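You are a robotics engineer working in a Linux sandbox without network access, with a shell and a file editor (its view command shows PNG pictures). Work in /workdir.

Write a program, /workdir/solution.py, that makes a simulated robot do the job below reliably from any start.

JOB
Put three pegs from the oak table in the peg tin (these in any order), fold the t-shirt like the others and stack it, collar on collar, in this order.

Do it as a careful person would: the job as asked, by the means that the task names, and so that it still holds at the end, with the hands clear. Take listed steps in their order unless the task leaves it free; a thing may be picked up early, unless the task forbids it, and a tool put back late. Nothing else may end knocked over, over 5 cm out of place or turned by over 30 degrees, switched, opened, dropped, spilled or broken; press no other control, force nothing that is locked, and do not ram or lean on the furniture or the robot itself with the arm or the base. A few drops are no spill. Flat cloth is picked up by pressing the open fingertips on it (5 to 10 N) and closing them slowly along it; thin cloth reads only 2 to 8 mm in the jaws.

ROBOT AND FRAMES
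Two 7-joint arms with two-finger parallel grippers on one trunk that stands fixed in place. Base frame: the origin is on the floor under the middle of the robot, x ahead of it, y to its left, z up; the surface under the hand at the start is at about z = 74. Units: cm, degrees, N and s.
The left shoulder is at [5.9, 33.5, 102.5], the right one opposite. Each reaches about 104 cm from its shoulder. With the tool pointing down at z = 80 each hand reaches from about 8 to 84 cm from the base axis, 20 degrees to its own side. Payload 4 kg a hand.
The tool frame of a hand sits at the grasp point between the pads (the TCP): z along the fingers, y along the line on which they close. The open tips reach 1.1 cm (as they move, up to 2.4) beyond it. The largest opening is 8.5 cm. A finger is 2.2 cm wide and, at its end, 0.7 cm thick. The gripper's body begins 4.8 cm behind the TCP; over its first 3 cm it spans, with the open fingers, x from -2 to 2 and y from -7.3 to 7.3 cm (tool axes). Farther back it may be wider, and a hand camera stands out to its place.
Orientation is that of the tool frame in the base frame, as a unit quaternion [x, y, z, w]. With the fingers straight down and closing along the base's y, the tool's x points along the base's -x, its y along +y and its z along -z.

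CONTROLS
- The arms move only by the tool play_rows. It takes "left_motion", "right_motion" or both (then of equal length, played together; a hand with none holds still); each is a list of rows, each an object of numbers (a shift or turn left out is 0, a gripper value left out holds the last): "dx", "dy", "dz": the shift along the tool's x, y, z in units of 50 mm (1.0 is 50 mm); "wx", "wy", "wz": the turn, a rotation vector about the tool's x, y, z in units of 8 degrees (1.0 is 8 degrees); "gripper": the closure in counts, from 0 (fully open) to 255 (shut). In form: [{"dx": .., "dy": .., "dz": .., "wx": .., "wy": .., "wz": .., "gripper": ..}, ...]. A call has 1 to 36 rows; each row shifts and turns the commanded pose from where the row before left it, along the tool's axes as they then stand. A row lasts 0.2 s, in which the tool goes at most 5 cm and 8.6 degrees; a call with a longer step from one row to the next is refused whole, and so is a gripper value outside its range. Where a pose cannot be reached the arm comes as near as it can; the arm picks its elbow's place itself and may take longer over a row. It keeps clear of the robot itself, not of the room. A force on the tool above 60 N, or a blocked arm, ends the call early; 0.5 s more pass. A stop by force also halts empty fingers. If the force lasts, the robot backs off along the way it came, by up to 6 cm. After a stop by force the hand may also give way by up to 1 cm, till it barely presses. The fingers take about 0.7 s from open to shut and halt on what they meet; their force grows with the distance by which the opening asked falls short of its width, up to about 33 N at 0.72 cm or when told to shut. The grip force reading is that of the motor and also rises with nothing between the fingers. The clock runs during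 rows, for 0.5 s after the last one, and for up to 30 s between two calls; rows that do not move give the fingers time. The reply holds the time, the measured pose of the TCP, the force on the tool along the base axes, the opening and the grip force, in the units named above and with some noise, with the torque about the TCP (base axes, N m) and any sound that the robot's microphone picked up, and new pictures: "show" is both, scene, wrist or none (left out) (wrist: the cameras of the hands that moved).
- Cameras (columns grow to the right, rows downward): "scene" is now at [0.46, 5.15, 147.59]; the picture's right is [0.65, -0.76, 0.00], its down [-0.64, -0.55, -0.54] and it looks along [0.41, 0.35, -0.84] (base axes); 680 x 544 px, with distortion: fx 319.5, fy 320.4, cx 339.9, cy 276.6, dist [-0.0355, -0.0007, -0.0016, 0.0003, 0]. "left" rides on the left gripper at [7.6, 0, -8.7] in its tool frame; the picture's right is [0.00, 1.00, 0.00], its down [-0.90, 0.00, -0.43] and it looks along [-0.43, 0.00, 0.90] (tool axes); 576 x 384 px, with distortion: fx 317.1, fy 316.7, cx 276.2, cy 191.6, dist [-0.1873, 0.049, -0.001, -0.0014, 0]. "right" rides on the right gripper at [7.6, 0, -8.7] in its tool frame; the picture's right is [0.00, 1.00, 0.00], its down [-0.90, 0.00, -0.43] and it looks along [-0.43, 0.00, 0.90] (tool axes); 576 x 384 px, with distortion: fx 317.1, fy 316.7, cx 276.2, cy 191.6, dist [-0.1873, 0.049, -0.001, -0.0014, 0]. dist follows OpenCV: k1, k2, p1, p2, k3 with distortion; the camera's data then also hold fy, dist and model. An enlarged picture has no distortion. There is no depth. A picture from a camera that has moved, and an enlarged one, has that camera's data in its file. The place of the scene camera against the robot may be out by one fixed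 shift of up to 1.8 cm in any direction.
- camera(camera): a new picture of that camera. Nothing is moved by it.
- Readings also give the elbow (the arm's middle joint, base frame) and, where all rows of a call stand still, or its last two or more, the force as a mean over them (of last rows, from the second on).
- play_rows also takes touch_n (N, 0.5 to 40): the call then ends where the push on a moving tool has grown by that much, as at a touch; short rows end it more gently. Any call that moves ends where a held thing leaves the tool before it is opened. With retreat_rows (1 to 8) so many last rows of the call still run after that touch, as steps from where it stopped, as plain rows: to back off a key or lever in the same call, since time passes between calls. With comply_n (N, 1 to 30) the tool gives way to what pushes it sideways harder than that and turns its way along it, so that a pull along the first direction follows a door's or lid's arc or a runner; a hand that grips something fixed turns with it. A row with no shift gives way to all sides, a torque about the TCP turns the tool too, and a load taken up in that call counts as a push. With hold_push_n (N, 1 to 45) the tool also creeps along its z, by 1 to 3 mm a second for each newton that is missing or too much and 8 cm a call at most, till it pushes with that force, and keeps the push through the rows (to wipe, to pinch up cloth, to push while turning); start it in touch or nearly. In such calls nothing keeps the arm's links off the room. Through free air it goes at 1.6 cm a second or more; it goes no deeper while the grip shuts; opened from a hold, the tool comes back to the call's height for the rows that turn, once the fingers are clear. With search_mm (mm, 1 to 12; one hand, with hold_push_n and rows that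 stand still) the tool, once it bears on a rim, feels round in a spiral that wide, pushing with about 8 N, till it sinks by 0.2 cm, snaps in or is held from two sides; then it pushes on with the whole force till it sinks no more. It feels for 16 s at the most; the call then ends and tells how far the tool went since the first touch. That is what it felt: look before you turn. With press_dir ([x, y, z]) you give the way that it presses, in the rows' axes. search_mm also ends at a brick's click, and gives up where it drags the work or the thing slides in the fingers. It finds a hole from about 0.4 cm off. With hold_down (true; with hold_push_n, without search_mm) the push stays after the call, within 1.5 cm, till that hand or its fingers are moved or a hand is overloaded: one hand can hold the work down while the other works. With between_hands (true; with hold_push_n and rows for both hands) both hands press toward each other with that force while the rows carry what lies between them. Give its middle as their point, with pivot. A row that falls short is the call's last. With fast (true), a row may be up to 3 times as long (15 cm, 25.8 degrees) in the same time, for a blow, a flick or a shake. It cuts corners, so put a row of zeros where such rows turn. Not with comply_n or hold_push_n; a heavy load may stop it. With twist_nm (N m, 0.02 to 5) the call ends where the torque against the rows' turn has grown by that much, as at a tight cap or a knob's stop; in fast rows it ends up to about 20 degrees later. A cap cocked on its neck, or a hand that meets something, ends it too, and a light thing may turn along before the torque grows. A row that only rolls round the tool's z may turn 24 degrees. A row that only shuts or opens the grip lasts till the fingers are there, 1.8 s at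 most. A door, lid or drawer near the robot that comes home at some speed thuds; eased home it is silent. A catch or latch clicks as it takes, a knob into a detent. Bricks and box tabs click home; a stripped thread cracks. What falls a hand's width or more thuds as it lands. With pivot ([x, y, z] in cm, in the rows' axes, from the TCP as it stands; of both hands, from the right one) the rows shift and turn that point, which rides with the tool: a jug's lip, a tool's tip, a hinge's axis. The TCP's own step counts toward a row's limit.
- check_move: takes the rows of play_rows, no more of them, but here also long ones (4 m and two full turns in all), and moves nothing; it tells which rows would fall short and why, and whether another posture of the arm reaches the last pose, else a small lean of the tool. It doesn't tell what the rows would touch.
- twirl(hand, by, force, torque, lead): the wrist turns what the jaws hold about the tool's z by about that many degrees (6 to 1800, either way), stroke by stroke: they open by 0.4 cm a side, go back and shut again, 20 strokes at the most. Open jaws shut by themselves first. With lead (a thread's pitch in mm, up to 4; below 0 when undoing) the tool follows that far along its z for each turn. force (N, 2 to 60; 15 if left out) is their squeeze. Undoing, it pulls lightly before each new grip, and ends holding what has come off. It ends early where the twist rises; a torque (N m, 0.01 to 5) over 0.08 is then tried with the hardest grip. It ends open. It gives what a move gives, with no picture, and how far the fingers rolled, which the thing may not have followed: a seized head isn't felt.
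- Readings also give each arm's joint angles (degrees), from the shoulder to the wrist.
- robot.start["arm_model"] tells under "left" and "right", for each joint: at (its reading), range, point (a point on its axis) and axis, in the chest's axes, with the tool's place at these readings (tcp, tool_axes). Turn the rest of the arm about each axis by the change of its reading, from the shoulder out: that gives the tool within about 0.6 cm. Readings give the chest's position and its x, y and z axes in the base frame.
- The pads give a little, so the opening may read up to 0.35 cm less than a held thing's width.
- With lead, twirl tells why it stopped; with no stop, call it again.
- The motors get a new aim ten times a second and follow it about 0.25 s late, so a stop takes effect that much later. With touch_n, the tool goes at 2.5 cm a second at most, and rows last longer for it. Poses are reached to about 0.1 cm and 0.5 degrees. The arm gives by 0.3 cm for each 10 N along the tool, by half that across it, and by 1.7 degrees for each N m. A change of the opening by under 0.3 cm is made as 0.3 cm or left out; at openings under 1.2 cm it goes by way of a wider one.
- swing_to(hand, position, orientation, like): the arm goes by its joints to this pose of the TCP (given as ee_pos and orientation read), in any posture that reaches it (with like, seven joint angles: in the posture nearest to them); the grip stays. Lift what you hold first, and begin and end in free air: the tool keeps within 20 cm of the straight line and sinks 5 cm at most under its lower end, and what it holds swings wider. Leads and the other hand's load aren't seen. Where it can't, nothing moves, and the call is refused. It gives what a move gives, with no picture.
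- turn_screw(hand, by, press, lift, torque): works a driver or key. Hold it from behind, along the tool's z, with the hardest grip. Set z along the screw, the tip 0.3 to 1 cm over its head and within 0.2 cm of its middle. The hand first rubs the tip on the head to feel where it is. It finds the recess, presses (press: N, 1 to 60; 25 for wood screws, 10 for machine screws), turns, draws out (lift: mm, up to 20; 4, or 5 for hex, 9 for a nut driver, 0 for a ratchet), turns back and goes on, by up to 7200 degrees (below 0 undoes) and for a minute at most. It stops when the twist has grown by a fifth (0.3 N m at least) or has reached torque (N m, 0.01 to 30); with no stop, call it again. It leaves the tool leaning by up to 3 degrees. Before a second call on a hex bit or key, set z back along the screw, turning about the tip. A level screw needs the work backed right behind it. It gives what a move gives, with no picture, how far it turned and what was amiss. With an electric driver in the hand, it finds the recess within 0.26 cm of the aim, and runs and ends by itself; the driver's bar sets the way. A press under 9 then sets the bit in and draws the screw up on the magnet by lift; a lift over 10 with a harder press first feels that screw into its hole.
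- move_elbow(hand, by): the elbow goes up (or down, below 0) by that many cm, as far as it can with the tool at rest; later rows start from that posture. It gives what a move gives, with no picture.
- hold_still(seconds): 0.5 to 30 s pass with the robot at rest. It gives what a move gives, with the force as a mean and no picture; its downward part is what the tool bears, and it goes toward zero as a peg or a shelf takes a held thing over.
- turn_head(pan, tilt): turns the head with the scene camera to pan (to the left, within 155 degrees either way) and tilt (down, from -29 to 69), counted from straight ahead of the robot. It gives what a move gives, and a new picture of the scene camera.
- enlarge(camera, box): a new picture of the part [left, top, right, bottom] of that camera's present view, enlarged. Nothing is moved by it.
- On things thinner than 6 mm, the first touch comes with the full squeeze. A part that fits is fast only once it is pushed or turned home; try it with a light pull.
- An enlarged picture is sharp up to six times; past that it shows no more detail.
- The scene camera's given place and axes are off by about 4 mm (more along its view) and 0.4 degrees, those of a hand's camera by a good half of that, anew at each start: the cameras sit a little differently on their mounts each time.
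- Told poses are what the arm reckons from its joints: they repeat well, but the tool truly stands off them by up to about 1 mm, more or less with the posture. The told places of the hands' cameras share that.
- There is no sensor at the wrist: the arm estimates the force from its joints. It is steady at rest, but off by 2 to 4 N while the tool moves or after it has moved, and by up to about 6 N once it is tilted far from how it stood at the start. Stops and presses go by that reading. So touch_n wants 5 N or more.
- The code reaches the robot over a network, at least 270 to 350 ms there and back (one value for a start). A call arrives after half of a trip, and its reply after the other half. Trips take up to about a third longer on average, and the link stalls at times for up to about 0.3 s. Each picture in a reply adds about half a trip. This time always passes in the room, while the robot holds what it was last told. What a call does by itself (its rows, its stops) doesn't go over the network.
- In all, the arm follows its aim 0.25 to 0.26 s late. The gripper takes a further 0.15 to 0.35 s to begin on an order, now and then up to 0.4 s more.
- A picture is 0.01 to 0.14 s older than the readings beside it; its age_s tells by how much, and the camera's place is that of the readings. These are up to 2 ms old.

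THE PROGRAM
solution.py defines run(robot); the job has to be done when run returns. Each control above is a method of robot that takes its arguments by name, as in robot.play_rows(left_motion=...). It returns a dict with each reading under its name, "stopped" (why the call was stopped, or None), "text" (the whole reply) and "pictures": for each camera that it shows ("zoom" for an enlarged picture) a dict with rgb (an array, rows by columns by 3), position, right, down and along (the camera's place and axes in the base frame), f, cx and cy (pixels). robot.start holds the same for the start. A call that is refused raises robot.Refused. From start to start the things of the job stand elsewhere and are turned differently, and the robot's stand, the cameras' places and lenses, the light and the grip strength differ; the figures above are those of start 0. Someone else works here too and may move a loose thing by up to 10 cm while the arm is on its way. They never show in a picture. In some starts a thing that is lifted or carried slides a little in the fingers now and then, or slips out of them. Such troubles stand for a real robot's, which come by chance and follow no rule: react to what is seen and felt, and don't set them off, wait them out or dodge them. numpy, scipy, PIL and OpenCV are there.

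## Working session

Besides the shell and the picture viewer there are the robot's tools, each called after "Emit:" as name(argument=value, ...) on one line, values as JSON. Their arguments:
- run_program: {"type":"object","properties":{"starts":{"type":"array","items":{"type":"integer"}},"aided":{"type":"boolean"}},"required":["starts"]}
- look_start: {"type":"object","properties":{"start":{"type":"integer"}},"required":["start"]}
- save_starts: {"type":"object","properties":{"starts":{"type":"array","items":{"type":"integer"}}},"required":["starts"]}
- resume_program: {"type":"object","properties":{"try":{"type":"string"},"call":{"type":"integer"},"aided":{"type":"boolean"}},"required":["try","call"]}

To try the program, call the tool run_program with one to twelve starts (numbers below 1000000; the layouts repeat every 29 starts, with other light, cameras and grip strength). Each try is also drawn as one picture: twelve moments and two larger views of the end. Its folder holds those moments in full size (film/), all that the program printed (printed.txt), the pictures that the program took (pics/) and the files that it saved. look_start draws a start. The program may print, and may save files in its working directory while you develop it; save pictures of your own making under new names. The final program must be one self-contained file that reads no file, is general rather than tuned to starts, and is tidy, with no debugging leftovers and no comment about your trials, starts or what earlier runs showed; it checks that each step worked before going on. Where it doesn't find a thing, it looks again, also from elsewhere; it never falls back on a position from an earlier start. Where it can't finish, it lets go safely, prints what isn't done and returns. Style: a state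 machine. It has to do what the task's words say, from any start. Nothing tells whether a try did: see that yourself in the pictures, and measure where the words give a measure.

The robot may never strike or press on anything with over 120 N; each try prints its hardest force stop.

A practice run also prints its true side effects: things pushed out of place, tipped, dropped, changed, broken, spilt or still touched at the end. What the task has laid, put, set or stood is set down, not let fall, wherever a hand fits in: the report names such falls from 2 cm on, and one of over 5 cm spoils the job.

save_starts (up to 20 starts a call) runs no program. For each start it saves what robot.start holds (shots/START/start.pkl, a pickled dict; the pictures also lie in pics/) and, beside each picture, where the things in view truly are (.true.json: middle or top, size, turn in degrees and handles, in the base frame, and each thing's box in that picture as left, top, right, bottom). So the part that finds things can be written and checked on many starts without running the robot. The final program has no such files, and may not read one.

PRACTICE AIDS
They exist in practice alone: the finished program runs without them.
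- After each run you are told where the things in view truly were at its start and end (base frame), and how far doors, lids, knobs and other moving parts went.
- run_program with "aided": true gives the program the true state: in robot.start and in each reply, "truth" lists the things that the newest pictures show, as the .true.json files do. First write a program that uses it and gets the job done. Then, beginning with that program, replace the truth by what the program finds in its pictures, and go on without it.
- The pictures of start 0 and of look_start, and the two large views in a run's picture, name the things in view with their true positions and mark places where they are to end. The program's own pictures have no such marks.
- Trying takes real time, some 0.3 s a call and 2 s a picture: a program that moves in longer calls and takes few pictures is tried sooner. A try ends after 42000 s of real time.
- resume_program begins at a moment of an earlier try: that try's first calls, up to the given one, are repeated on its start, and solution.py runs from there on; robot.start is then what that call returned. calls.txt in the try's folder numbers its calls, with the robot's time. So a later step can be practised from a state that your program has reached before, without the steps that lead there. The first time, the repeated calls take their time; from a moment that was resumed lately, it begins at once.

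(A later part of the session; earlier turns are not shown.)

```bash
cd /workdir; cat src/arms.py
```

```text
"""Put three pegs in the peg tin, then fold the t-shirt and stack it on the pile."""
from collections import namedtuple
from contextlib import suppress
from functools import partial
from itertools import product

import cv2
import numpy as np
from scipy import ndimage, optimize
from scipy.spatial.transform import Rotation

HANDS = ("left", "right")
SIDE = {"left": 1, "right": -1}
SHOULDER = {hand: np.array([6.0, 33.0 * SIDE[hand], 102.5]) for hand in HANDS}
UPPER_ARM, FOREARM, HAND_LENGTH = 42.1, 31.4, 33.35
FINGER = 2.4  # from the TCP to the ends of the shut fingers
TABLE = 74.0
ROLLW = 4
UP = np.array([0.0, 0.0, 1.0])


class Trouble(Exception):
    """A step did not go as it should."""


class OutOfSight(Trouble):
    """A thing is not in the head's picture."""


# ---------------------------------------------------------------- geometry

def dot(first, second):
    return np.einsum("...i,...i->...", first, second)


def length(vector):
    return np.sqrt(dot(vector, vector))


def unit(vector):
    return vector / (length(vector)[..., None] + 1e-9)


def heading(degrees):
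    return np.stack([np.cos(np.radians(degrees)), np.sin(np.radians(degrees))], axis=-1)


def bearing(vector):
    return np.degrees(np.arctan2(vector[..., 1], vector[..., 0]))


def wrap(degrees, period=360.0):
    return (degrees + period / 2) % period - period / 2


def across(vector):
    """The vector turned a quarter turn to the left."""
    return np.stack([-vector[..., 1], vector[..., 0]], axis=-1)


def with_z(xy, z):
    return np.stack(np.broadcast_arrays(xy[..., 0], xy[..., 1], z), axis=-1)


def above(xy, height):
    """The point at a height over the table."""
    return with_z(xy, TABLE + height)


def grid(*ranges):
    """Every combination of the ranges' values, one flat array for each range."""
    return [values.ravel() for values in np.meshgrid(*ranges, indexing="ij")]


def straight(points):
    """The ends of the straight line through a row of points, and the most by which a point misses it."""
    shares = np.linspace(0, 1, len(points))
    slope, start = np.polyfit(shares, points, 1)
    return start, start + slope, length(points - start - shares[:, None] * slope).max()


def over(value, easy, limit):
    """A cost that is zero as far as `easy`, one at `limit` and steep beyond it."""
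    share = np.maximum((value - easy) / (limit - easy), 0)
    return np.minimum(share, 1) ** 3 + 30 * np.maximum(share - 1, 0)


# ---------------------------------------------------------------- postures

# The fingertips' place, the way the fingers point, and the bearing of the camera's side of the hand.
Posture = namedtuple("Posture", "tip pointing yaw cost opening", defaults=(0.0, None))


def aim(direction, lean):
    """Straight down, leant toward a bearing."""
    return with_z(heading(direction) * np.sin(np.radians(lean))[..., None], -np.cos(np.radians(lean)))


def camera_side(pointing, yaw):
    level = with_z(heading(yaw), 0.0)
    return unit(level - pointing * dot(level, pointing)[..., None])


def tool_axes(posture):
    side = camera_side(posture.pointing, posture.yaw)
    return Rotation.from_matrix(np.column_stack([side, np.cross(posture.pointing, side), posture.pointing]))


def outward(hand, tip):
    return bearing(tip[..., :2] - SHOULDER[hand][:2])


def arm_joints(hand, tip, pointing):
    """The elbow, held upright, and the wrist."""
    wrist = tip - HAND_LENGTH * pointing
    span, along = length(wrist - SHOULDER[hand])[..., None], unit(wrist - SHOULDER[hand])
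    out = np.minimum((span ** 2 + UPPER_ARM ** 2 - FOREARM ** 2) / (2 * span), UPPER_ARM)
    return SHOULDER[hand] + along * out + unit(UP - along * along[..., 2:]) * np.sqrt(UPPER_ARM ** 2 - out ** 2), wrist


def effort(hand, tip, pointing, yaw, other=None):
    """How near a posture comes to the arm's limits, to the table and to the other hand's fingertips."""
    elbow, wrist = arm_joints(hand, tip, pointing)
    reach, forearm = wrist - SHOULDER[hand], unit(wrist - elbow)
    span, swing = length(reach), bearing(reach)
    camera = tip + 7.6 * camera_side(pointing, yaw) - 11.1 * pointing
    out = unit(reach[..., :2])
    slopes = [np.degrees(np.arctan2(dot(link[..., :2], out), -link[..., 2])) for link in (forearm, pointing)]
    lean = np.degrees(np.arccos(-pointing[..., 2]))
    cost = (over(span, 60, 71.5) + over(span, 38, 31) + over(-SIDE[hand] * swing, 55, 82)
            + over(dot(forearm, pointing), 0.1, -0.3) + over(slopes[0] - slopes[1], 30, -25)
            + over(abs(yaw - swing), 100, 160) + over(lean - 4 * (tip[..., 2] - TABLE), 22, 53)
            + over(camera[..., 2] - TABLE, 9, 6))
    if other is not None:
        apart = (other - tip)[..., :2]
        room = np.maximum(length(apart) / 2, length(apart) - 11)
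        for point, radius, margin in ((camera, 3, 3), (tip - 12 * pointing, 4.5, 2), (wrist, 5, 7)):
            cost = cost + over(room - radius - dot((point - tip)[..., :2], unit(apart)), margin, 0.3)
    return cost


def cheapest(tip, pointings, yaws, costs):
    """The best of the postures that lie along the last axis of the costs."""
    pick = costs.argmin(axis=-1)[..., None]
    pointing = np.take_along_axis(np.broadcast_to(pointings, costs.shape + (3,)), pick[..., None], -2)[..., 0, :]
    return Posture(tip, pointing, np.take_along_axis(np.broadcast_to(yaws, costs.shape), pick, -1)[..., 0], costs.min(axis=-1))


def roll(pointing, yaw):
    """How much the fingers lean toward the camera's side, which twists pinched cloth in its own plane."""
    return dot(pointing[..., :2], heading(yaw))


def hold_posture(hand, tip, yaw, other=None, wish=None, keep_roll=None):
    """The easiest posture with a given yaw; if they can, the fingers point as `wish` does and keep a roll."""
    swerves, leans = grid(np.arange(-150.0, 181, 30), np.array([0.0, 8, 16, 24, 32, 39, 46, 52, 59, 67, 75, 82, 88]))
    useful = np.where(leans == 0, swerves == 0, (leans < 35) | (abs(swerves) < 70))
    yaw, out = np.asarray(yaw)[..., None], outward(hand, tip)[..., None]
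    pointings = aim(out + swerves[useful], leans[useful])
    costs = effort(hand, tip[..., None, :], pointings, yaw, None if other is None else other[..., None, :])
    costs += 0.3 * length(pointings - aim(out, 18)) ** 2 if wish is None else length(pointings - wish[..., None, :]) ** 2
    if keep_roll is not None:
        costs += ROLLW * (roll(pointings, yaw) - keep_roll) ** 2
    return cheapest(tip, pointings, yaw, costs)


def pinch_posture(hand, tip, ridge, skew, other=None, steep=80, flips=(0.0, 180.0)):
    """The easiest posture with level fingertips that pinch up a ridge along a bearing, give or take `skew`, or twice that if need be.

    A lean of `steep` costs one; `flips` are the ends of the ridge that the camera may face.
    """
    skews, flips, leans = grid(np.array([-2, -1.4, -0.9, -0.45, 0, 0.45, 0.9, 1.4, 2]), np.array(flips), np.array([-22.0, -15, -7, 0, 9, 17, 24, 30, 36, 42, 48]))
    out = outward(hand, tip)[..., None]
    yaws = out + wrap(np.asarray(ridge)[..., None] + flips + skews * skew - out)
    pointings = aim(yaws, leans)
    costs = effort(hand, tip[..., None, :], pointings, yaws, None if other is None else other[..., None, :])
    costs += 0.4 * skews ** 2 + (leans / steep) ** 2 + 0.1 * ((yaws - out) / 90) ** 2
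    return cheapest(tip, pointings, yaws, costs)


def crowding(postures):
    """How near the arms come to each other."""
    if len(postures) < 2:
        return 0.0
    points = []
    for hand, posture in postures.items():
        elbow, wrist = arm_joints(hand, posture.tip, posture.pointing)
        links = ((SHOULDER[hand], elbow), (elbow, wrist), (wrist, posture.tip - 9 * posture.pointing))
        points.append(np.stack([a + (b - a) * share for a, b in links for share in (0, 0.25, 0.5, 0.75)], axis=-2))
    return over(length(points[0][..., None, :] - points[1][..., None, :, :]).min(axis=(-1, -2)), 22, 12.5)


def total(postures):
    return sum(posture.cost for posture in postures.values()) + crowding(postures)


# ---------------------------------------------------------------- arms

class Arms:
    """Moves the hands through postures and keeps the newest readings."""

    def __init__(self, robot):
        self.robot = robot
        self.now = dict(robot.start)

    def call(self, control, **arguments):
        try:
            reply = getattr(self.robot, control)(**arguments)
        except self.robot.Refused as refusal:
            raise Trouble(f"{control} was refused: {refusal}") from refusal
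        self.now.update(reply)
        return reply

    def axes(self, hand):
        return Rotation.from_quat(self.now[hand + "_orientation"])

    def tip(self, hand):
        return self.now[hand + "_ee_pos"] + self.axes(hand).apply(FINGER * UP)

    def posture(self, hand):
        _, closing, pointing = self.axes(hand).as_matrix().T
        out = outward(hand, self.tip(hand))
        return Posture(self.tip(hand), pointing, out + wrap(bearing(closing) + 90 - out))

    def opening(self, hand):
        return self.now[hand + "_opening"]

    def rows(self, stations, pace):
        """Rows that take the hands from station to station in step with each other."""
        poses = {hand: (self.tip(hand), self.axes(hand)) for hand in stations[0]}
        rows = {hand: [] for hand in poses}
        for station in stations:
            legs, count = {}, 1
            for hand, (tip, axes) in poses.items():
                shift, turn = station[hand].tip - tip, (axes.inv() * tool_axes(station[hand])).as_rotvec()
                far = length(shift) + FINGER * length(turn[:2])
                count = max(count, int(np.ceil(max(far / 4.9 / pace, np.degrees(length(turn)) / 8.4 / max(pace, 1)))))
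                legs[hand] = shift, turn
            for hand, (shift, turn) in legs.items():
                step = Rotation.from_rotvec(turn / count)
                for _ in range(count):
                    tip, axes = poses[hand]
                    poses[hand] = tip + shift / count, axes * step
                    along = axes.inv().apply(shift / count) + FINGER * (UP - step.apply(UP))
                    row = dict(zip(("dx", "dy", "dz", "wx", "wy", "wz"), [*along / 5, *np.degrees(turn) / count / 8]))
                    if station[hand].opening is not None:
                        row["gripper"] = closure(station[hand].opening)
                    rows[hand].append({name: float(value) for name, value in row.items()})
        return rows

    def move(self, stations, pace=1.0, **options):
        """Play the stations, each a posture for every moving hand. Tells whether a touch ended the move."""
        rows = self.rows(stations, pace)
        if pace > 1:
            options["fast"] = True
        for first in range(0, len(next(iter(rows.values()))), 36):
            reply = self.call("play_rows", **{hand + "_motion": rows[hand][first:first + 36] for hand in rows}, **options)
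            if reply["stopped"] and "touch_n" in options and "left the tool" not in reply["stopped"]:
                return True
            if reply["stopped"] or "out of reach" in reply["text"]:
                raise Trouble(reply["stopped"] or "a hand fell short")
        return False

    def grip(self, hands, opening):
        self.call("play_rows", **{hand + "_motion": [{"gripper": closure(opening)}] for hand in hands})

    def arcs(self, goals, opening=None):
        """Stations that take the hands round their shoulders to the goals' places and yaws."""
        stations = [{} for _ in range(4)]
        for hand, goal in goals.items():
            start, end = (np.array([outward(hand, p.tip), length((p.tip - SHOULDER[hand])[:2]), p.tip[2], p.yaw])
                          for p in (self.posture(hand), goal))
            for index, station in enumerate(stations, 1):
                angle, radius, z, yaw = start + (end - start) * index / len(stations)
                tip = with_z(SHOULDER[hand][:2] + radius * heading(angle), z)
                others = [other.tip for name, other in goals.items() if name != hand and index == len(stations)]
                station[hand] = hold_posture(hand, tip, yaw, *others)._replace(opening=opening)
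        return stations

    @staticmethod
    def parking(hand):
        tip = above(SHOULDER[hand][:2] + 46 * heading(72.0 * SIDE[hand]), 30)
        return hold_posture(hand, tip, outward(hand, tip))

    def parked(self, hand):
        return length(self.tip(hand) - self.parking(hand).tip) < 2

    def reset(self, hand):
        """Swing to the parking place with the elbow upright."""
        goal = self.parking(hand)
        self.call("swing_to", hand=hand, position=(goal.tip - FINGER * goal.pointing).tolist(),
                  orientation=tool_axes(goal).as_quat().tolist(), like=[-72, 21, 0, 77, 0, 82, 0])

    def park(self):
        """Raise the hands and take them out to the sides, clear of the head's view."""
        away = {hand: self.posture(hand) for hand in HANDS if not self.parked(hand)}
        if away:
            tips = {hand: with_z(now.tip, max(now.tip[2], TABLE + 15)) for hand, now in away.items()}
            with suppress(Trouble):
                self.move([{hand: hold_posture(hand, tips[hand], now.yaw, partner(tips, hand)) for hand, now in away.items()}], 1.5)
                self.move(self.arcs({hand: self.parking(hand) for hand in away}), 1.5)
        for hand in sorted(HANDS, key=lambda name: -SIDE[name] * self.tip(name)[1]):
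            if not self.parked(hand) or max(abs(self.now[hand + "_joint angles"][joint]) for joint in (2, 4)) > 30:
                self.reset(hand)


def closure(opening):
    return float(255 * (1 - opening / 8.5))


def partner(places, hand):
    """The other hand's place, if it has one."""
    return next((place for name, place in places.items() if name != hand), None)
```

```bash
cd /workdir; cat src/plan.py
```

```text
# ---------------------------------------------------------------- choosing hands, postures and places

OUT_OF_REACH = 4.0  # a pair of postures that costs more than this cannot be taken
PEG_LEANS = np.arange(-15.0, 50, 5)
STACK_SPAN = 10.5  # between the pinches on the strip's half line; its hanging ends become about twice as wide
PINCH_OPENING, WIDE_OPENING, RELEASE_OPENING = 4.0, 7.0, 3.0  # a pinch draws half its opening of cloth up between the fingers
PATTERN = np.concatenate([PLAN[::18, ::18][FLAT[::18, ::18] > 0] - PATTERN_AT, both_sides(HALF_OUTLINE)])

# Pinching postures by hand, and the line between them: its middle, its bearing toward the first hand, its length.
# A steady grip does not roll the hands, which would draw pleats in the cloth.
Grip = namedtuple("Grip", "postures middle angle span steady", defaults=(False,))
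# The line's middle, bearing and height at each stop of its way; `back` is the bearing in which the cloth trails.
Lay = namedtuple("Lay", "cost grip stops back")
# What each place on the table costs: for cloth that must lie flat, for other cloth, and for a hand.
Room = namedtuple("Room", "flat loose hands")


def peg_postures(hand, place, slant, steepest):
    """For each of PEG_LEANS, the easiest posture with the jaws across a peg at this place, give or take `slant`."""
    slants, flips = grid(np.linspace(-1, 1, 7), np.array([0.0, 180.0]))
    tip, out = above(place.centre, 0.3)[..., None, :], outward(hand, place.centre)[..., None, None]
    yaws = out + wrap(np.asarray(place.angle)[..., None, None] + flips + slants * slant - out)
    pointings = aim(yaws, PEG_LEANS[:, None])
    costs = sum(effort(hand, tip[..., None, :] + rise * UP, pointings, yaws) for rise in (0, 7)) / 2
    return cheapest(tip, pointings, yaws, costs + 0.7 * slants ** 2 + over(abs(PEG_LEANS[:, None]), 0, steepest))


def peg_carries(start, end, steepest):
    """By hand, the postures that pick a peg up and that put it down. The same lean at both keeps it level."""
    return {hand: (peg_postures(hand, start, 40, 50), peg_postures(hand, end, 0, steepest)) for hand in HANDS}


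def carry_cost(carries):
    return np.min([pick.cost + put.cost for pick, put in carries.values()], axis=(0, -1))


def best_carry(carries):
    hand = min(carries, key=lambda name: carry_cost({name: carries[name]}))
    lean = np.argmin(sum(posture.cost for posture in carries[hand]))
    return hand, *(Posture(posture.tip[0], posture.pointing[lean], posture.yaw[lean]) for posture in carries[hand])


def peg_way(hand, start, end, bare, heights):
    """Stations that carry a peg low and, where there is room, over bare wood, so that a slip does no harm.

    `bare` tells how far each place is from the cloth and the table's edges; `heights` how high the peg must be there.
    """
    first, last, shares = start.tip[:2], end.tip[:2], np.linspace(0, 1, 17)[:, None, None]
    vias = np.concatenate([PLAN[::16, ::16][bare[::16, ::16] > 3], [(first + last) / 2]])
    ways = np.concatenate([first + (vias - first) * shares[:-1], vias + (last - vias) * shares])
    steps, yaws = length(np.diff(ways, axis=0)), np.linspace(start.yaw, end.yaw, len(ways))
    risks = np.clip(8 - sample(bare, ways), 0, 12) / 2 + 3 * np.maximum(40 - length(ways - SHOULDER[hand][:2]), 0) / 10
    way = ways[:, (steps * (1 + risks[1:])).sum(axis=0).argmin()]
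    tips, lean = above(way, ndimage.maximum_filter1d(sample(heights, way), 7)), np.degrees(np.arcsin(dot(end.pointing[:2], heading(end.yaw))))
    return [{hand: hold_posture(hand, tip, yaw, wish=aim(yaw, lean))} for tip, yaw in zip(tips[:-1:4], yaws[:-1:4])] + [{hand: end._replace(tip=tips[-1])}]


def make_room(top, pile, tin):
    edge, to_pile, to_tin = depth(top), *(-depth(filled(rectangle(*place, size))) for place, size in ((pile, PILE_SIZE + 2), (tin, TIN_SIZE)))
    return Room(over(-edge, -5, -1.5) + over(-to_tin, -6, -2) + over(-to_pile, -3, 0),
                over(-edge, -3, 4) + over(-to_tin, -5, -1) + over(-to_pile, -2, 8),
                over(-edge, -4, -2) + over(-np.minimum(to_pile, to_tin), -7, -4))


def take(order, first, second, skew):
    """The grip of these hands on two places, or of one hand on the first place with the second toward the cloth."""
    if len(order) == 1:
        angle = bearing(first - second) + 90
        return Grip({order[0]: pinch_posture(order[0], above(first, 0), angle, skew)}, first, angle, 0.0)
    tips, angle = dict(zip(order, (above(first, 0), above(second, 0)))), bearing(first - second)
    postures = {hand: pinch_posture(hand, tips[hand], angle, skew, partner(tips, hand)) for hand in order}
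    return Grip(postures, (first + second) / 2, angle, length(first - second))


def grips(first, second, skew, orders=(HANDS, HANDS[::-1])):
    """The grips on two places that are in reach."""
    options = [take(order, first, second, skew) for order in orders]
    return [grip for grip in options if total(grip.postures) < OUT_OF_REACH]


def grip_cost(room, places, skew):
    """The cost of pinching pairs of places."""
    first, second = np.moveaxis(places, -2, 0)
    reach = np.minimum(*(total(take(order, first, second, skew).postures) for order in (HANDS, HANDS[::-1])))
    return np.minimum(reach + sample(room.hands, places).sum(axis=-1), 30)


def station(grip, middle, angle, height, wish=None):
    """The hands' postures with their line at a place, bearing and height."""
    tips = {hand: above(middle + way * grip.span / 2 * heading(angle), height) for hand, way in zip(grip.postures, (1, -1))}
    return {hand: hold_posture(hand, tips[hand], p.yaw + angle - grip.angle, partner(tips, hand), wish, roll(p.pointing, p.yaw) if grip.steady else None)
            for hand, p in grip.postures.items()}


def trailing(back):
    """Fingers that point back at the cloth they draw, so that the pinched edge falls forward when let go."""
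    return aim(back, 26)


def best_lay(grip, stops, back, cost):
    """The easiest of several ways, given side by side in the arrays."""
    stops = [(middle + np.zeros((len(cost), 2)), angle + np.zeros(len(cost)), height) for middle, angle, height in stops]
    back = back + np.zeros(len(cost))
    for stop in stops[:-2]:
        cost = cost + 0.6 * total(station(grip, *stop))
    cost = cost + total(grip.postures) + total(station(grip, *stops[-1], trailing(back)))
    best = cost.argmin()
    return Lay(cost[best], grip, [(middle[best], angle[best], height) for middle, angle, height in stops], back[best])


def cheapest_plan(plans):
    return min(plans, key=lambda plan: plan.cost, default=None)


def hung(points, first, second):
    """Places of the pattern as they hang from two of its places: down from their line, and along it toward the first."""
    offsets, along = np.asarray(points) - (first + second) / 2, unit(first - second)
    return np.stack([abs(dot(offsets, across(along))) - PINCH_OPENING / 2, dot(offsets, along)], axis=-1)


def laid(middle, angle, back, points):
    """Where hanging places come to lie, once they are drawn out behind the hands' line."""
    points = np.asarray(points)
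    return middle[..., None, :] + points[:, :1] * heading(back)[..., None, :] + points[:, 1:] * heading(angle)[..., None, :]


def spread(grip, room, cloth, sides, ahead, flat=()):
    """Plan to hang the cloth from a grip and to draw it out on the table.

    `cloth` are its hanging places and `flat` those that must come to lie flat; `sides` are the sides of the hands' line
    on which it may trail; ahead(lying) is the cost of going on, where lying(places) tells where hanging places end.
    """
    drop, ends = cloth[:, 0].max(), [grip.span / 2, -grip.span / 2]
    shoulders = np.array([SHOULDER[hand][:2] for hand in (list(grip.postures) * 2)[:2]] * 2)

    def fitting(middle, angle, back):
        lying = partial(laid, middle, angle, back)
        places = ((room.loose, cloth), (room.flat, flat), (room.hands, list(product((-2, 4), ends))))
        return sum(sample(field, lying(points)).max(axis=-1) for field, points in places if len(points)) + 0.2 * ((angle - grip.angle) / 90) ** 2

    def best_of(middle, angle, back):
        start = middle + (drop + 4) * heading(back)
        stops = [(grip.middle, grip.angle, 9), (0.55 * grip.middle + 0.45 * start, 0.6 * grip.angle + 0.4 * angle, 0.75 * drop),
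                 (start, angle, drop + 3), ((start + middle) / 2, angle, drop / 2 + 1.5), (middle + 4 * heading(back), angle, 3.5),
                 (middle, angle, 1.0)]
        return best_lay(grip, stops, back, fitting(middle, angle, back) + ahead(partial(laid, middle, angle, back)))

    places = PLAN[::16, ::16][room.hands[::16, ::16] < 1]
    index, turn, side = grid(np.arange(len(places)), np.arange(-120.0, 121, 15), sides)
    ways = places[index], grip.angle + turn, grip.angle + turn + 90 * side
    reach = length(laid(*ways, list(product((0, drop + 4), ends))) - shoulders)
    rough = fitting(*ways) + (over(reach, 70, 98) + over(reach, 40, 20)).mean(axis=-1)
    chosen = np.argsort(rough)[:max((rough < rough.min() + 2.5).sum(), 200)]
    coarse = best_of(*(values[chosen[::len(chosen) // 350 + 1]] for values in ways))
    x, y, turn = grid(*[np.linspace(-1, 1, 5)] * 3)
    return best_of(coarse.stops[-1][0] + 3 * np.stack([x, y], axis=-1), coarse.stops[-1][1] + 10 * turn, coarse.back + 10 * turn)


def tuck(grip, inward):
    """Plan to lift a fold line till the side beyond it hangs, and to lay the line down again over that side."""
    stops = [(grip.middle + shift * heading(inward), grip.angle, height) for shift, height in ((5, 8), (14.5, 16), (8, 9), (2, 3), (-0.5, 1))]
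    return best_lay(grip, stops, inward, np.zeros(1))


def stack_grip(middle, collar, pile, flips=((0.0, 180.0),) * 2):
    """A grip on a strip's half line, as upright as can be; `collar` is the bearing of its collar end."""
    order = HANDS if dot(heading(pile.angle), pile.centre) > 0 else HANDS[::-1]
    tips = {hand: above(middle + way * STACK_SPAN / 2 * heading(collar + 90), 0) for hand, way in zip(order, (1, -1))}
    postures = {hand: pinch_posture(hand, tips[hand], collar + 90, 8, partner(tips, hand), 22, flip) for hand, flip in zip(order, flips)}
    return Grip(postures, middle, collar + 90, STACK_SPAN, steady=True)


def stack(grip, pile):
    """Plan to hang the strip by its half line and to draw it over the pile from the collar's end."""
    angle, back = grip.angle + wrap(pile.angle + 90 - grip.angle), heading(pile.angle)
    end, short = pile.centre - (SHIRT_LENGTH / 4 - WIDE_OPENING / 2 + 0.3) * back, np.arange(0.0, 6)
    run, hang = (24.5 - short)[:, None], PILE_HEIGHT + SHIRT_LENGTH / 2
    stops = [(grip.middle, grip.angle, 14), (grip.middle, grip.angle, hang),
             ((grip.middle + end + run * back) / 2, (grip.angle + angle) / 2, hang), (end + run * back, angle, hang - 0.5),
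             (end + np.minimum(run, 23) * back, angle, hang - 3), (end + 13 * back, angle, PILE_HEIGHT + 12),
             (end + 2.5 * back, angle, PILE_HEIGHT + 3.5), (end, angle, PILE_HEIGHT + 1.8)]
    return best_lay(grip, stops, pile.angle, 0.4 * short)


# ---- the ways to hang the shirt, and what each leaves to do

def fan(outline_half):
    """Hanging places all over a shape, given by its half width at some distances down."""
    downs, shares = grid(np.linspace(0, outline_half[-1][0], 11), np.linspace(-1, 1, 9))
    return np.stack([downs, shares * np.interp(downs, *np.transpose(outline_half))], axis=-1)


def plan_cone(grip, room):
    """From one end the shirt hangs as a cone, whose other end is a corner."""
    def ahead(lying):
        return np.mean([grip_cost(room, lying([[0, 0], [48, aside]]), 45) for aside in (-7, 7)], axis=0)

    return spread(grip, room, fan([[0, 4], [18, 11], [38, 16], [50, 13]]), (1, -1), ahead)


def plan_pair(grip, room):
    """Between two ends the shirt hangs as a triangle, or by its sleeves."""
    def ahead(lying):
        return np.mean([grip_cost(room, lying([[0, way * 24], [32, way * 7]]), 45) for way in (1, -1)], axis=0)

    return spread(grip, room, fan([[0, 27], [14, 24], [28, 20], [38, 12]]), (1, -1), ahead)


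def fold_pinches(side):
    """The places of the pattern that are pinched for a side's fold: at the shoulder and at the hem."""
    return np.array([[43.5, side * FOLD_WIDTH / 2], [2.0, side * FOLD_WIDTH / 2]])


def collar_bearing(lying, ends):
    hem, collar = np.moveaxis(lying(hung([[0, 0], [SHIRT_LENGTH, 0]], *ends)), -2, 0)
    return bearing(collar - hem)


def plan_edge(grip, room, pile, ends, trail):
    """Between two neighbouring corners, `ends` in the pattern, the shirt hangs flat. The side that hung lowest is best folded first."""
    def ahead(lying):
        folds = [grip_cost(room, lying(hung(fold_pinches(side), *ends)), 25) + 1.5 * (side * ends[:, 1] > 0).all() for side in (1, -1)]
        return np.minimum(*folds) + over(abs(wrap(collar_bearing(lying, ends) - pile.angle)), 30, 150)

    return spread(grip, room, hung(PATTERN, *ends), (trail,), ahead)


def plan_first_side(grip, room, pile, side):
    """Hung by a fold line and drawn out again, the shirt comes to lie on the side beyond that line."""
    ends = fold_pinches(side)

    def ahead(lying):
        collar, half = collar_bearing(lying, ends), lying(hung([[SHIRT_LENGTH / 2, 0]], *ends))[..., 0, :]
        strip = total(stack_grip(half, collar, pile).postures) + (wrap(collar - pile.angle) / 60) ** 2
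        return grip_cost(room, lying(hung(fold_pinches(-side), *ends)), 25) + np.minimum(strip, 30)

    strip = np.stack(grid(np.linspace(0, SHIRT_LENGTH - 2, 10), np.linspace(-0.5, 0.5, 5) * FOLD_WIDTH), axis=-1)
    return spread(grip, room, hung(PATTERN, *ends), (-side,), ahead, hung(strip, *ends))
```

```bash
cd /workdir; cat src/view.py src/scene.py src/shirt.py
```

```text
# ---------------------------------------------------------------- pictures

CELL = 0.25  # the side of one cell of the plan view
PLAN = np.stack(np.meshgrid(np.arange(12.0, 120.0, CELL), np.arange(-90.0, 100.0, CELL), indexing="ij"), axis=-1)


def sample(field, xy):
    """The values of a plan-view field at places on the table."""
    index = np.rint((np.asarray(xy)[..., :2] - PLAN[0, 0]) / CELL).astype(int)
    return field[np.clip(index[..., 0], 0, len(PLAN) - 1), np.clip(index[..., 1], 0, PLAN.shape[1] - 1)]


def smooth_sample(field, xy):
    return ndimage.map_coordinates(field, np.moveaxis((xy - PLAN[0, 0]) / CELL, -1, 0), order=1, mode="nearest")


def filled(polygon):
    """The plan-view mask of a polygon."""
    corners = np.rint((np.asarray(polygon)[:, 1::-1] - PLAN[0, 0, ::-1]) / CELL).astype(np.int32)
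    return cv2.fillPoly(np.zeros(PLAN.shape[:2], np.uint8), [corners], 1) > 0


def depth(mask):
    """How far inside the mask each cell lies; negative outside."""
    inside, outside = (cv2.distanceTransform(part.astype(np.uint8), cv2.DIST_L2, 5) for part in (mask, ~mask))
    return np.where(mask, inside - 0.5, 0.5 - outside) * CELL


def opened(mask, radius):
    return depth(depth(mask) > radius) > -radius


def closed(mask, radius):
    return ~opened(~mask, radius)


def pieces(mask, least_area):
    """The connected parts of a mask, the largest first."""
    labels, _ = ndimage.label(mask)
    areas = np.bincount(labels.ravel())[1:] * CELL ** 2
    return [labels == index + 1 for index in np.argsort(-areas) if areas[index] >= least_area]


def outline(mask):
    """The outer edge of a mask as a ring of places."""
    contours, _ = cv2.findContours(mask.astype(np.uint8), cv2.RETR_EXTERNAL, cv2.CHAIN_APPROX_NONE)
    ring = max(contours, key=len)[:, 0, ::-1] * CELL + PLAN[0, 0]
    return ndimage.gaussian_filter1d(ring, 1.5, axis=0, mode="wrap")


def placed(points, origin, angle):
    """Points given in a frame whose first axis has this bearing, as places on the table."""
    points, axis = np.asarray(points, float), heading(angle)[..., None, :]
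    return origin[..., None, :] + points[..., :1] * axis + points[..., 1:] * across(axis)


def both_sides(points):
    return np.concatenate([points, np.asarray(points)[::-1] * [1, -1]])


def rectangle(centre, angle, size):
    return placed(np.array([[1, 1], [-1, 1], [-1, -1], [1, -1]]) * np.asarray(size) / 2, centre, angle)


def fit(field, shape, guess, prior=lambda _: ()):
    """The numbers that put the points of shape(numbers) where the field is zero, and the points' mean miss."""
    def misses(change):
        return np.append(smooth_sample(field, shape(guess + change)), prior(guess + change))

    change = optimize.least_squares(lambda x: misses(x - 100), np.full(len(guess), 100.0), loss="cauchy", f_scale=0.6,
                                    diff_step=1e-3, max_nfev=40).x - 100
    return guess + change, np.minimum(abs(smooth_sample(field, shape(guess + change))), 4).mean()


class View:
    """A picture with the place of its camera."""

    def __init__(self, picture, correction=0.0):
        self.rgb = np.array(picture["rgb"])
        self.position = np.asarray(picture["position"], float) + correction
        self.axes = np.array([picture["right"], picture["down"], picture["along"]], float)
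        self.focal = np.array([picture["f"], picture.get("fy") or picture["f"]])
        self.centre = np.array([picture["cx"], picture["cy"]])
        self.lens = np.zeros(5) if picture.get("dist") is None else picture["dist"]

    def pixels(self, points):
        local = (np.asarray(points, float) - self.position) @ self.axes.T
        x, y = np.moveaxis(local[..., :2] / np.maximum(local[..., 2:], 1e-3), -1, 0)
        k1, k2, p1, p2, _ = self.lens
        square = np.minimum(x * x + y * y, 2.5)
        gain = 1 + k1 * square + k2 * square ** 2
        bent = np.stack([x * gain + 2 * p1 * x * y + p2 * (square + 2 * x * x),
                         y * gain + 2 * p2 * x * y + p1 * (square + 2 * y * y)], axis=-1)
        return self.centre + self.focal * bent

    def ray(self, pixel):
        """The way to what a pixel of an enlarged picture shows."""
        return unit(np.append((pixel - self.centre) / self.focal, 1) @ self.axes)

    def behind(self, points):
        """The places on the table that these points hide."""
        return (self.position + (points - self.position) * (self.position[2] - TABLE) / (self.position - points)[..., 2:])[..., :2]

    def plan(self, height):
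        """The picture as seen from straight above at a height over the table; black where nothing is seen."""
        pixels = np.clip(self.pixels(above(PLAN, height)), -9, 9000).astype(np.float32)
        return cv2.remap(self.rgb, pixels, None, cv2.INTER_LINEAR).astype(np.float32)


# ---------------------------------------------------------------- the table and the rigid things on it

TABLE_SIZE = np.array([72.0, 100.0])
FOLDED_SIZE = np.array([24.4, 21.4])
PILE_SIZE, PILE_HEIGHT = np.array([23.0, 20.6]), 3.7  # the box that the pile's rounded edges seem to be, seen from the side
PILE_OUTLINE = np.array([[-11.4, 3], [-11, 7], [-9, 9.8], [-6, 10], [-2, 10.2], [2, 10.3], [6, 10.5], [8, 10.5], [11.2, 7], [11.1, 0], [10.6, -7],
                         [8, -10.1], [6, -10.2], [2, -10.3], [-2, -10.2], [-6, -9.8], [-9, -9.3], [-11.3, -7], [-11.7, -3]])  # seen from above
TIN_SIZE, TIN_HEIGHT = np.array([15.0, 10.0]), 4.5
PEG_WIDTH = 1.6
Place = namedtuple("Place", "centre angle")


def blueness(picture):
    return np.log((picture[..., 2] + 3) / (picture[..., 0] + 3))


def find_table(view):
    """The middle of the rectangle of the table's size that is paler than the room beyond each of its sides, as oak is."""
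    plan, cells = view.plan(0), (TABLE_SIZE / CELL).astype(int)
    seen, pale = plan.sum(axis=-1) > 0, np.log(plan + 3) @ [-2.0, 1.0, 1.0]
    pale -= np.median(pale[seen & (length(PLAN - [60, 0]) < 35)])
    wood = depth(seen & (pale < 0.8)) > 2
    score = 2 * ndimage.uniform_filter(seen * np.clip(1 + pale / 0.3, 0, 1), cells, mode="constant")
    for axis, way in product((0, 1), (-1, 1)):
        steps = ndimage.gaussian_filter(pale, np.roll([3, 12], axis), order=np.roll([1, 0], axis)) / 0.008
        lines = ndimage.uniform_filter1d(way * steps / (1 + abs(steps)) * wood, cells[1 - axis], 1 - axis, mode="constant")
        lines = ndimage.gaussian_filter1d(ndimage.maximum_filter1d(lines, 9, axis), 4, axis)
        score = score + ndimage.shift(lines, np.roll([way * cells[axis] // 2, 0], axis), order=0)
    return PLAN[np.unravel_index(np.argmax(score * (abs(PLAN[..., 0] - 65) < 20)), score.shape)]


def box_outline(view, centre, angle, size, height):
    """Places along the outline of a box as the camera sees it against the table."""
    corners = rectangle(centre, angle, size)
    points = []
    for start, end in zip(corners, np.roll(corners, -1, axis=0)):
        edge = start + (end - start) * np.linspace(0.2, 0.8, 7)[:, None]
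        side_shows = dot(across(start - end), view.position[:2] - start) > 0
        points.append(view.behind(above(edge, 0 if side_shows else height)))
    return np.concatenate(points)


def fit_box(view, mask, size, height, guesses):
    """The place of a box that best explains a mask, and the mean miss of its outline."""
    field = depth(mask)
    fits = [fit(field, lambda x: box_outline(view, x[:2], x[2], size, height), np.append(*guess)) for guess in guesses]
    numbers, miss = min(fits, key=lambda result: result[1])
    return Place(numbers[:2], numbers[2]), miss


def turned_guesses(view, mask, height):
    middle = PLAN[mask].mean(axis=0)
    middle += (view.position[:2] - middle) * height / 2 / (view.position[2] - TABLE)
    return [Place(middle, angle) for angle in range(0, 180, 30)]


def tin_below(view, expected):
    """The tin's place in a hand's picture, found by the end of its rim that the fingers do not hide; else None."""
    plan = view.plan(TIN_HEIGHT)
    blue = opened((blueness(plan) > 0.47) & (plan[..., 2] > 20) & (length(PLAN - expected.centre) < 19), 0.2)
    parts = pieces(closed(blue, 5), 25)
    if not parts:
        return None
    hull = filled(cv2.convexHull(PLAN[parts[0]].astype(np.float32))[:, 0])
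    angle = expected.angle + 180 * (dot(heading(expected.angle), view.axes[1, :2]) > 0)
    rim = both_sides([[0.5, 0.1], [0.5, 0.2], [0.5, 0.3], *([along, 0.5] for along in np.linspace(0, 0.38, 6))]) * TIN_SIZE
    middle = PLAN[hull].mean(axis=0)
    middle += (dot(PLAN[hull] - middle, heading(angle)).max() - TIN_SIZE[0] / 2) * heading(angle)
    numbers, miss = fit(depth(hull), lambda x: placed(rim, x[:2], x[2]), np.append(middle, angle))
    return Place(numbers[:2], numbers[2]) if miss < 0.8 else None


def find_pegs(view, bare, clear):
    """The pegs on the bare part of the table, the clearest first. A peg is a bar lighter than the wood on both sides."""
    plan = view.plan(PEG_WIDTH / 2)
    light = np.log(plan[..., :2].mean(axis=-1) + 3)
    shade = ndimage.grey_closing(light, 4)
    blue = blueness(plan)
    bare = bare & (depth(plan.sum(axis=-1) > 0) > 1)
    if not bare.any():
        return []
    wood = bare & (blue < np.median(blue[bare]) + 0.4) & (shade > np.median(shade[bare]) - 0.5)
    ground = ndimage.gaussian_filter(shade * wood, 16) / (ndimage.gaussian_filter(1.0 * wood, 16) + 1e-6)
    glow = np.float32((np.clip(shade - ground, -0.03, 0.4) + 0.6 * np.minimum(shade - ndimage.grey_opening(light, 4), 0.5)) * wood)
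    cells = np.stack(np.meshgrid(*[np.arange(-28, 29) * CELL] * 2, indexing="ij"), axis=-1)
    angles, scores = np.arange(0.0, 180, 5), []
    for angle in angles:
        along, aside = dot(cells, heading(angle)), dot(cells, heading(angle + 90))
        bar, flank = abs(aside) < 0.55, (abs(along) < 5) & (abs(abs(aside) - 2) < 0.7)
        parts = [bar & (abs(along - middle) < 1.6) for middle in (-3.2, 0, 3.2)]
        parts += [flank & (aside < 0), flank & (aside > 0), bar & (abs(abs(along) - 6) < 0.8)]
        means = np.array([cv2.filter2D(glow, -1, np.float32(part / part.sum())) for part in parts])
        scores.append((means[:3].min(axis=0) + means[:3].mean(axis=0)) / 2 - means[3:].max(axis=0))
    best, turn = np.max(scores, axis=0), np.argmax(scores, axis=0)
    peaks = np.argwhere((best == ndimage.maximum_filter(best, 21)) & (best > clear))
    return [Place(PLAN[cell], angles[turn[cell]]) for cell in sorted(map(tuple, peaks), key=lambda cell: -best[cell])]


def fingertip_ray(view, tip, axes):
    """The way in which an enlarged picture shows the ends of a hand's shut fingers against the wood."""
    brown = ndimage.gaussian_filter(view.rgb @ [1.0, 0.0, -1.0], 1.5)
    pixels = np.stack(np.meshgrid(np.arange(brown.shape[1]), np.arange(brown.shape[0])), axis=-1)
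    expected = view.pixels(tip)
    near = length(pixels - expected) < 5 * view.focal[0] / length(tip - view.position)
    labels, count = ndimage.label(ndimage.binary_opening(near & (brown < 0.33 * np.median(brown[near])), iterations=3))
    if count == 0:
        raise Trouble("the fingers are not in the picture")
    finger = pixels[labels == 1 + np.bincount(labels.ravel())[1:].argmax()]
    ways = heading(bearing(expected - view.pixels(tip - axes.apply(UP))) + np.array([-35, 35]))
    corners = view.pixels(tip + axes.apply(with_z(rectangle(np.zeros(2), 0.0, (1.4, 1.4)), 0.0)))
    return view.ray(expected + np.linalg.solve(ways, (finger @ ways.T).max(axis=0) - (corners @ ways.T).max(axis=0)))


class Scene:
    """What one picture shows on the table. Colour tells wood, white cloth, its stripes and the blue tin apart."""

    def __init__(self, view, table):
        self.view, self.plan = view, view.plan(0)
        self.top = filled(rectangle(table, 0.0, TABLE_SIZE))
        light = self.plan.mean(axis=-1)
        blue = blueness(self.plan)
        inner = (depth(self.top) > 3) & (light > 0)
        wood = inner & (blue < np.percentile(blue[inner], 25) + 0.3)
        self.blue = np.where((depth(self.top) > -3.5) & (light > 8), blue - np.median(blue[wood]), 0)
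        self.light = light / np.median(light[wood])
        self.tin_mask = self.find_tin_mask()
        white = (self.blue > 0.43) & (self.light > 0.22) & (depth(self.tin_mask) < -0.8)
        self.white = opened(ndimage.binary_fill_holes(closed(opened(white, 0.2), 0.4)), 0.4)
        self.stripes = self.white & (self.blue > np.median(self.blue[self.white]) + 0.11) if self.white.any() else self.white

    def find_tin_mask(self):
        hulls = [filled(cv2.convexHull(outline(piece).astype(np.float32))[:, 0])
                 for piece in pieces(closed((self.blue > 1.15) & (self.light < 0.9), 0.4), 15)]
        fits = [hull for hull in hulls if 130 < hull.sum() * CELL ** 2 < 330]
        return max(fits, key=lambda hull: self.blue[hull].mean(), default=np.zeros_like(self.top))

    def tin(self):
        if not self.tin_mask.any():
            return None
        place, miss = fit_box(self.view, self.tin_mask, TIN_SIZE, TIN_HEIGHT, turned_guesses(self.view, self.tin_mask, TIN_HEIGHT))
        return place if miss < 0.8 else None

    def pile(self, last=None):
        """The pile's place; its angle is the way to the collar, the end without stripes."""
        found = []
        for piece in pieces(self.white, 400):
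            guesses = turned_guesses(self.view, piece, PILE_HEIGHT) + [last] * (last is not None)
            place, miss = fit_box(self.view, piece, PILE_SIZE, PILE_HEIGHT, guesses)
            marks = PLAN[self.stripes & self.covered(place, PILE_SIZE, PILE_HEIGHT) & (depth(piece) > 1)]
            if miss < 0.8 and len(marks) * CELL ** 2 > 8:
                to_collar = self.view.behind(above(place.centre, PILE_HEIGHT)) - np.median(marks, axis=0)
                angle = place.angle + 90 * np.rint(wrap(bearing(to_collar) - place.angle) / 90)
                found.append(fit_box(self.view, piece, PILE_SIZE, PILE_HEIGHT, [Place(place.centre, wrap(angle))]))
        return min(found, key=lambda result: result[1])[0] if found else None

    def cloth_on(self, place):
        """The piece of white cloth that covers a place's middle; else None."""
        return next((piece for piece in pieces(self.white, 300) if sample(piece, self.view.behind(above(place.centre, PILE_HEIGHT)))), None)

    def pile_below(self, expected):
        """The pile's place in a picture from straight above it; else None."""
        piece = self.cloth_on(expected)
        if piece is None:
            return None
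        middle = expected.centre + PLAN[piece].mean(axis=0) - self.view.behind(above(expected.centre, PILE_HEIGHT))
        numbers, miss = fit(depth(piece), lambda x: self.view.behind(above(placed(PILE_OUTLINE, x[:2], x[2]), PILE_HEIGHT - 0.5)),
                            np.append(middle, expected.angle))
        return Place(numbers[:2], numbers[2]) if miss < 0.6 and abs(numbers[2] - expected.angle) < 20 else None

    def overhangs(self, pile):
        """How far the cloth on the pile stands out past each of its four edges, in a picture from straight above it."""
        piece = self.cloth_on(pile)
        if piece is None:
            raise Trouble("the pile is not under the hand")
        eye = self.view.position
        edge = eye[:2] + (outline(piece) - eye[:2]) * (1 - (PILE_HEIGHT + 1) / (eye[2] - TABLE))
        edge = placed(edge - pile.centre, np.zeros(2), -pile.angle)
        return np.array([edge.max(axis=0), -edge.min(axis=0)]) - FOLDED_SIZE / 2

    def covered(self, place, size, height):
        corners = rectangle(*place, size)
        points = np.concatenate([corners, self.view.behind(above(corners, height))])
        return filled(cv2.convexHull(points.astype(np.float32))[:, 0])

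    def bare(self):
        """The part of the table that is neither cloth nor tin."""
        taken = np.any([self.tin_mask, *pieces(self.white, 60)], axis=0)
        return (depth(self.top) > 0.7) & (depth(taken) < -1.0)


# ---------------------------------------------------------------- the shirt

# The shirt's pattern is the flat shirt, measured from the hem's middle: toward the collar, and to the left.
SHIRT_LENGTH, HALF_WIDTH = 48.5, 17.3
HALF_OUTLINE = np.array([[0, 17.3], [29.3, 17.3], [28.5, 21.3], [37.5, 26.5], [43.3, 15.5], [47.1, 7], [48.5, 5.4], [47.3, 3], [46.9, 0]])
HALF_SLEEVE_SWING = np.array([[0, 17.3], [19, 17.3], [24, 27], [42, 28], [48.5, 8]])
HALF_STRIPES = np.array([[5.3, 12.6], [32, 12.6]])
FOLD_WIDTH = 19.2  # between the side folds; hung by its middle, the strip widens to the pile's size at its ends
PATTERN_AT = np.array([40.0, 0.0])  # where the pattern lies in the plan-view fields of it
FLAT, SLEEVE_SWING, STRIPES = (depth(filled(both_sides(half) + PATTERN_AT)) for half in (HALF_OUTLINE, HALF_SLEEVE_SWING, HALF_STRIPES))


def slopes(field, blur):
    return np.stack(np.gradient(ndimage.gaussian_filter(field, blur)), axis=-1)


def shoulder_line(asides):
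    """The pattern's upper edge at these distances from its middle line."""
    return np.stack([np.interp(abs(asides), HALF_OUTLINE[:2:-1, 1], HALF_OUTLINE[:2:-1, 0]), asides], axis=-1)


class Shirt:
    """The loose shirt, taken at the height at which its edge lies; `free` are the places that a hand can pinch."""

    def __init__(self, scene, mask, height, free):
        seen_at = scene.view.behind(above(PLAN, height))
        self.mask, self.free = sample(mask, seen_at), free
        self.shade, self.blue = np.log(sample(scene.light, seen_at) + 0.05), sample(scene.blue, seen_at)
        self.field, self.ring, self.centre = depth(self.mask), outline(self.mask), PLAN[self.mask].mean(axis=0)
        self.place, self.face_up = self.match()

    def stripes(self):
        """Places, 3 cm apart, at which there are stripes, and the bearings across them."""
        slope = slopes(self.blue, 1) @ [1, 1j]
        grain = ndimage.gaussian_filter(slope ** 2 * (self.field > 1.2), 5)[::12, ::12]
        striped = (abs(grain) > 6e-4) & (self.field[::12, ::12] > 1.5)
        return PLAN[::12, ::12][striped], np.degrees(np.angle(grain[striped])) / 2

    def match(self):
        """The pattern's place that best explains the edge and the stripes, or None for a heap; and whether the front is up."""
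        run = np.cumsum(length(self.ring - np.roll(self.ring, 1, axis=0)))
        edge = self.ring[np.searchsorted(run, np.arange(0, run[-1], 2))]
        inward, flat_inward = sample(bearing(slopes(self.field, 4)), edge), bearing(slopes(FLAT, 4))
        marks, ways = self.stripes()
        centres, found = np.stack(grid(np.arange(12.0, 38), np.arange(-13.0, 14)), axis=-1), []
        for angle in np.arange(0.0, 360, 3):
            on_edge, on_marks = (placed(points - self.centre, centres + PATTERN_AT, -angle) for points in (edge, marks))
            agrees = np.exp(-(sample(FLAT, on_edge) / 1.6) ** 2 - (wrap(sample(flat_inward, on_edge) + angle - inward) / 25) ** 2)
            outside = np.clip((-sample(SLEEVE_SWING, on_edge) - 1.5) / 3, 0, 1)
            front = 9 * np.clip(1 + sample(STRIPES, on_marks) / 2, 0, 1) @ np.exp(-(wrap(ways - angle, 180) / 20) ** 2)
            scores = 2 * (agrees * np.where(abs(on_edge[..., 1]) > HALF_WIDTH + 2, 0.6, 1) - outside).sum(axis=-1) + 0.06 * front
            best = scores.argmax()
            found.append((scores[best], Place(placed(-centres[[best]], self.centre, angle)[0], angle), front[best]))
        score, place, front = max(found, key=lambda result: result[0])
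        return place if score > 47 else None, front > 60

    def at(self, points):
        """Where places of the pattern lie on the table."""
        return placed(points, *self.place)

    def inside(self, point, margin):
        """The nearest place that can be pinched with this much cloth all round it."""
        field = np.where(self.free, self.field, np.minimum(self.field, 0.1))
        places = PLAN[field >= min(margin, field.max())]
        return places[length(places - point).argmin()]

    def extreme(self, direction):
        return self.ring[dot(self.ring, direction).argmax()]

    def ends(self):
        """The ends of a heap; first those that stick far out and lie smooth, as a sleeve or a corner does."""
        out = -sample(depth(opened(self.mask, min(4.5, self.field.max() - 0.5))), self.ring)
        ends = np.flatnonzero(out == ndimage.maximum_filter1d(out, 31, mode="wrap"))
        patches = [self.shade[(self.field > 0.8) & (length(PLAN - self.ring[end]) < 3.5)] for end in ends]
        return self.ring[ends[np.argsort(-out[ends] / [0.02 + (patch.std() if len(patch) > 8 else 1) for patch in patches])]]

    def crossing(self, point, direction):
        """Where a line through a place on the cloth leaves it, behind and ahead."""
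        ends = []
        for way in (-1, 1):
            steps = point + way * np.arange(0, 70, 0.1)[:, None] * direction
            ends.append(steps[np.argmax(smooth_sample(self.field, steps) < 0)])
        return np.array(ends)

    def collar(self, side):
        """The pattern's place as the collar and the shoulder of one side (1 is the left) tell it; None unless they lie flat."""
        top = shoulder_line(side * np.arange(-8, 13, 0.7)) - [SHIRT_LENGTH, 0]
        guesses = self.at([[SHIRT_LENGTH + up, aside] for up, aside in product((-2, 1), (-3, 0, 3))])
        fits = [fit(self.field, lambda x: placed(top, x[:2], x[2]), np.append(guess, self.place.angle),
                    lambda x: [0.06 * (x[2] - self.place.angle)]) for guess in guesses]
        numbers, miss = min(fits, key=lambda result: result[1])
        if miss > 0.65 or length(numbers[:2] - guesses.mean(axis=0)) > 5.5 or abs(numbers[2] - self.place.angle) > 18:
            return None
        return Place(numbers[:2] - SHIRT_LENGTH * heading(numbers[2]), numbers[2])

    def fold_line(self, side):
        """The shoulder's end and the hem's end of a side's fold, if the cloth lies flat at both and beyond them; else None."""
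        collar, along = self.collar(side), heading(self.place.angle)
        hem = np.array([self.crossing(point, along)[0] for point in self.at([[12, side * aside] for aside in (FOLD_WIDTH / 2, 6, 13)])])
        if collar is None or np.ptp(dot(hem, along)) > 2.5:
            return None
        line = np.linspace(placed(shoulder_line(np.array([side * FOLD_WIDTH / 2])), *collar)[0], hem[0], 9)
        return (line[0], line[-1]) if 42 < length(line[0] - line[-1]) < 49.5 and sample(self.field, line[2:-1]).min() > 3 else None
```

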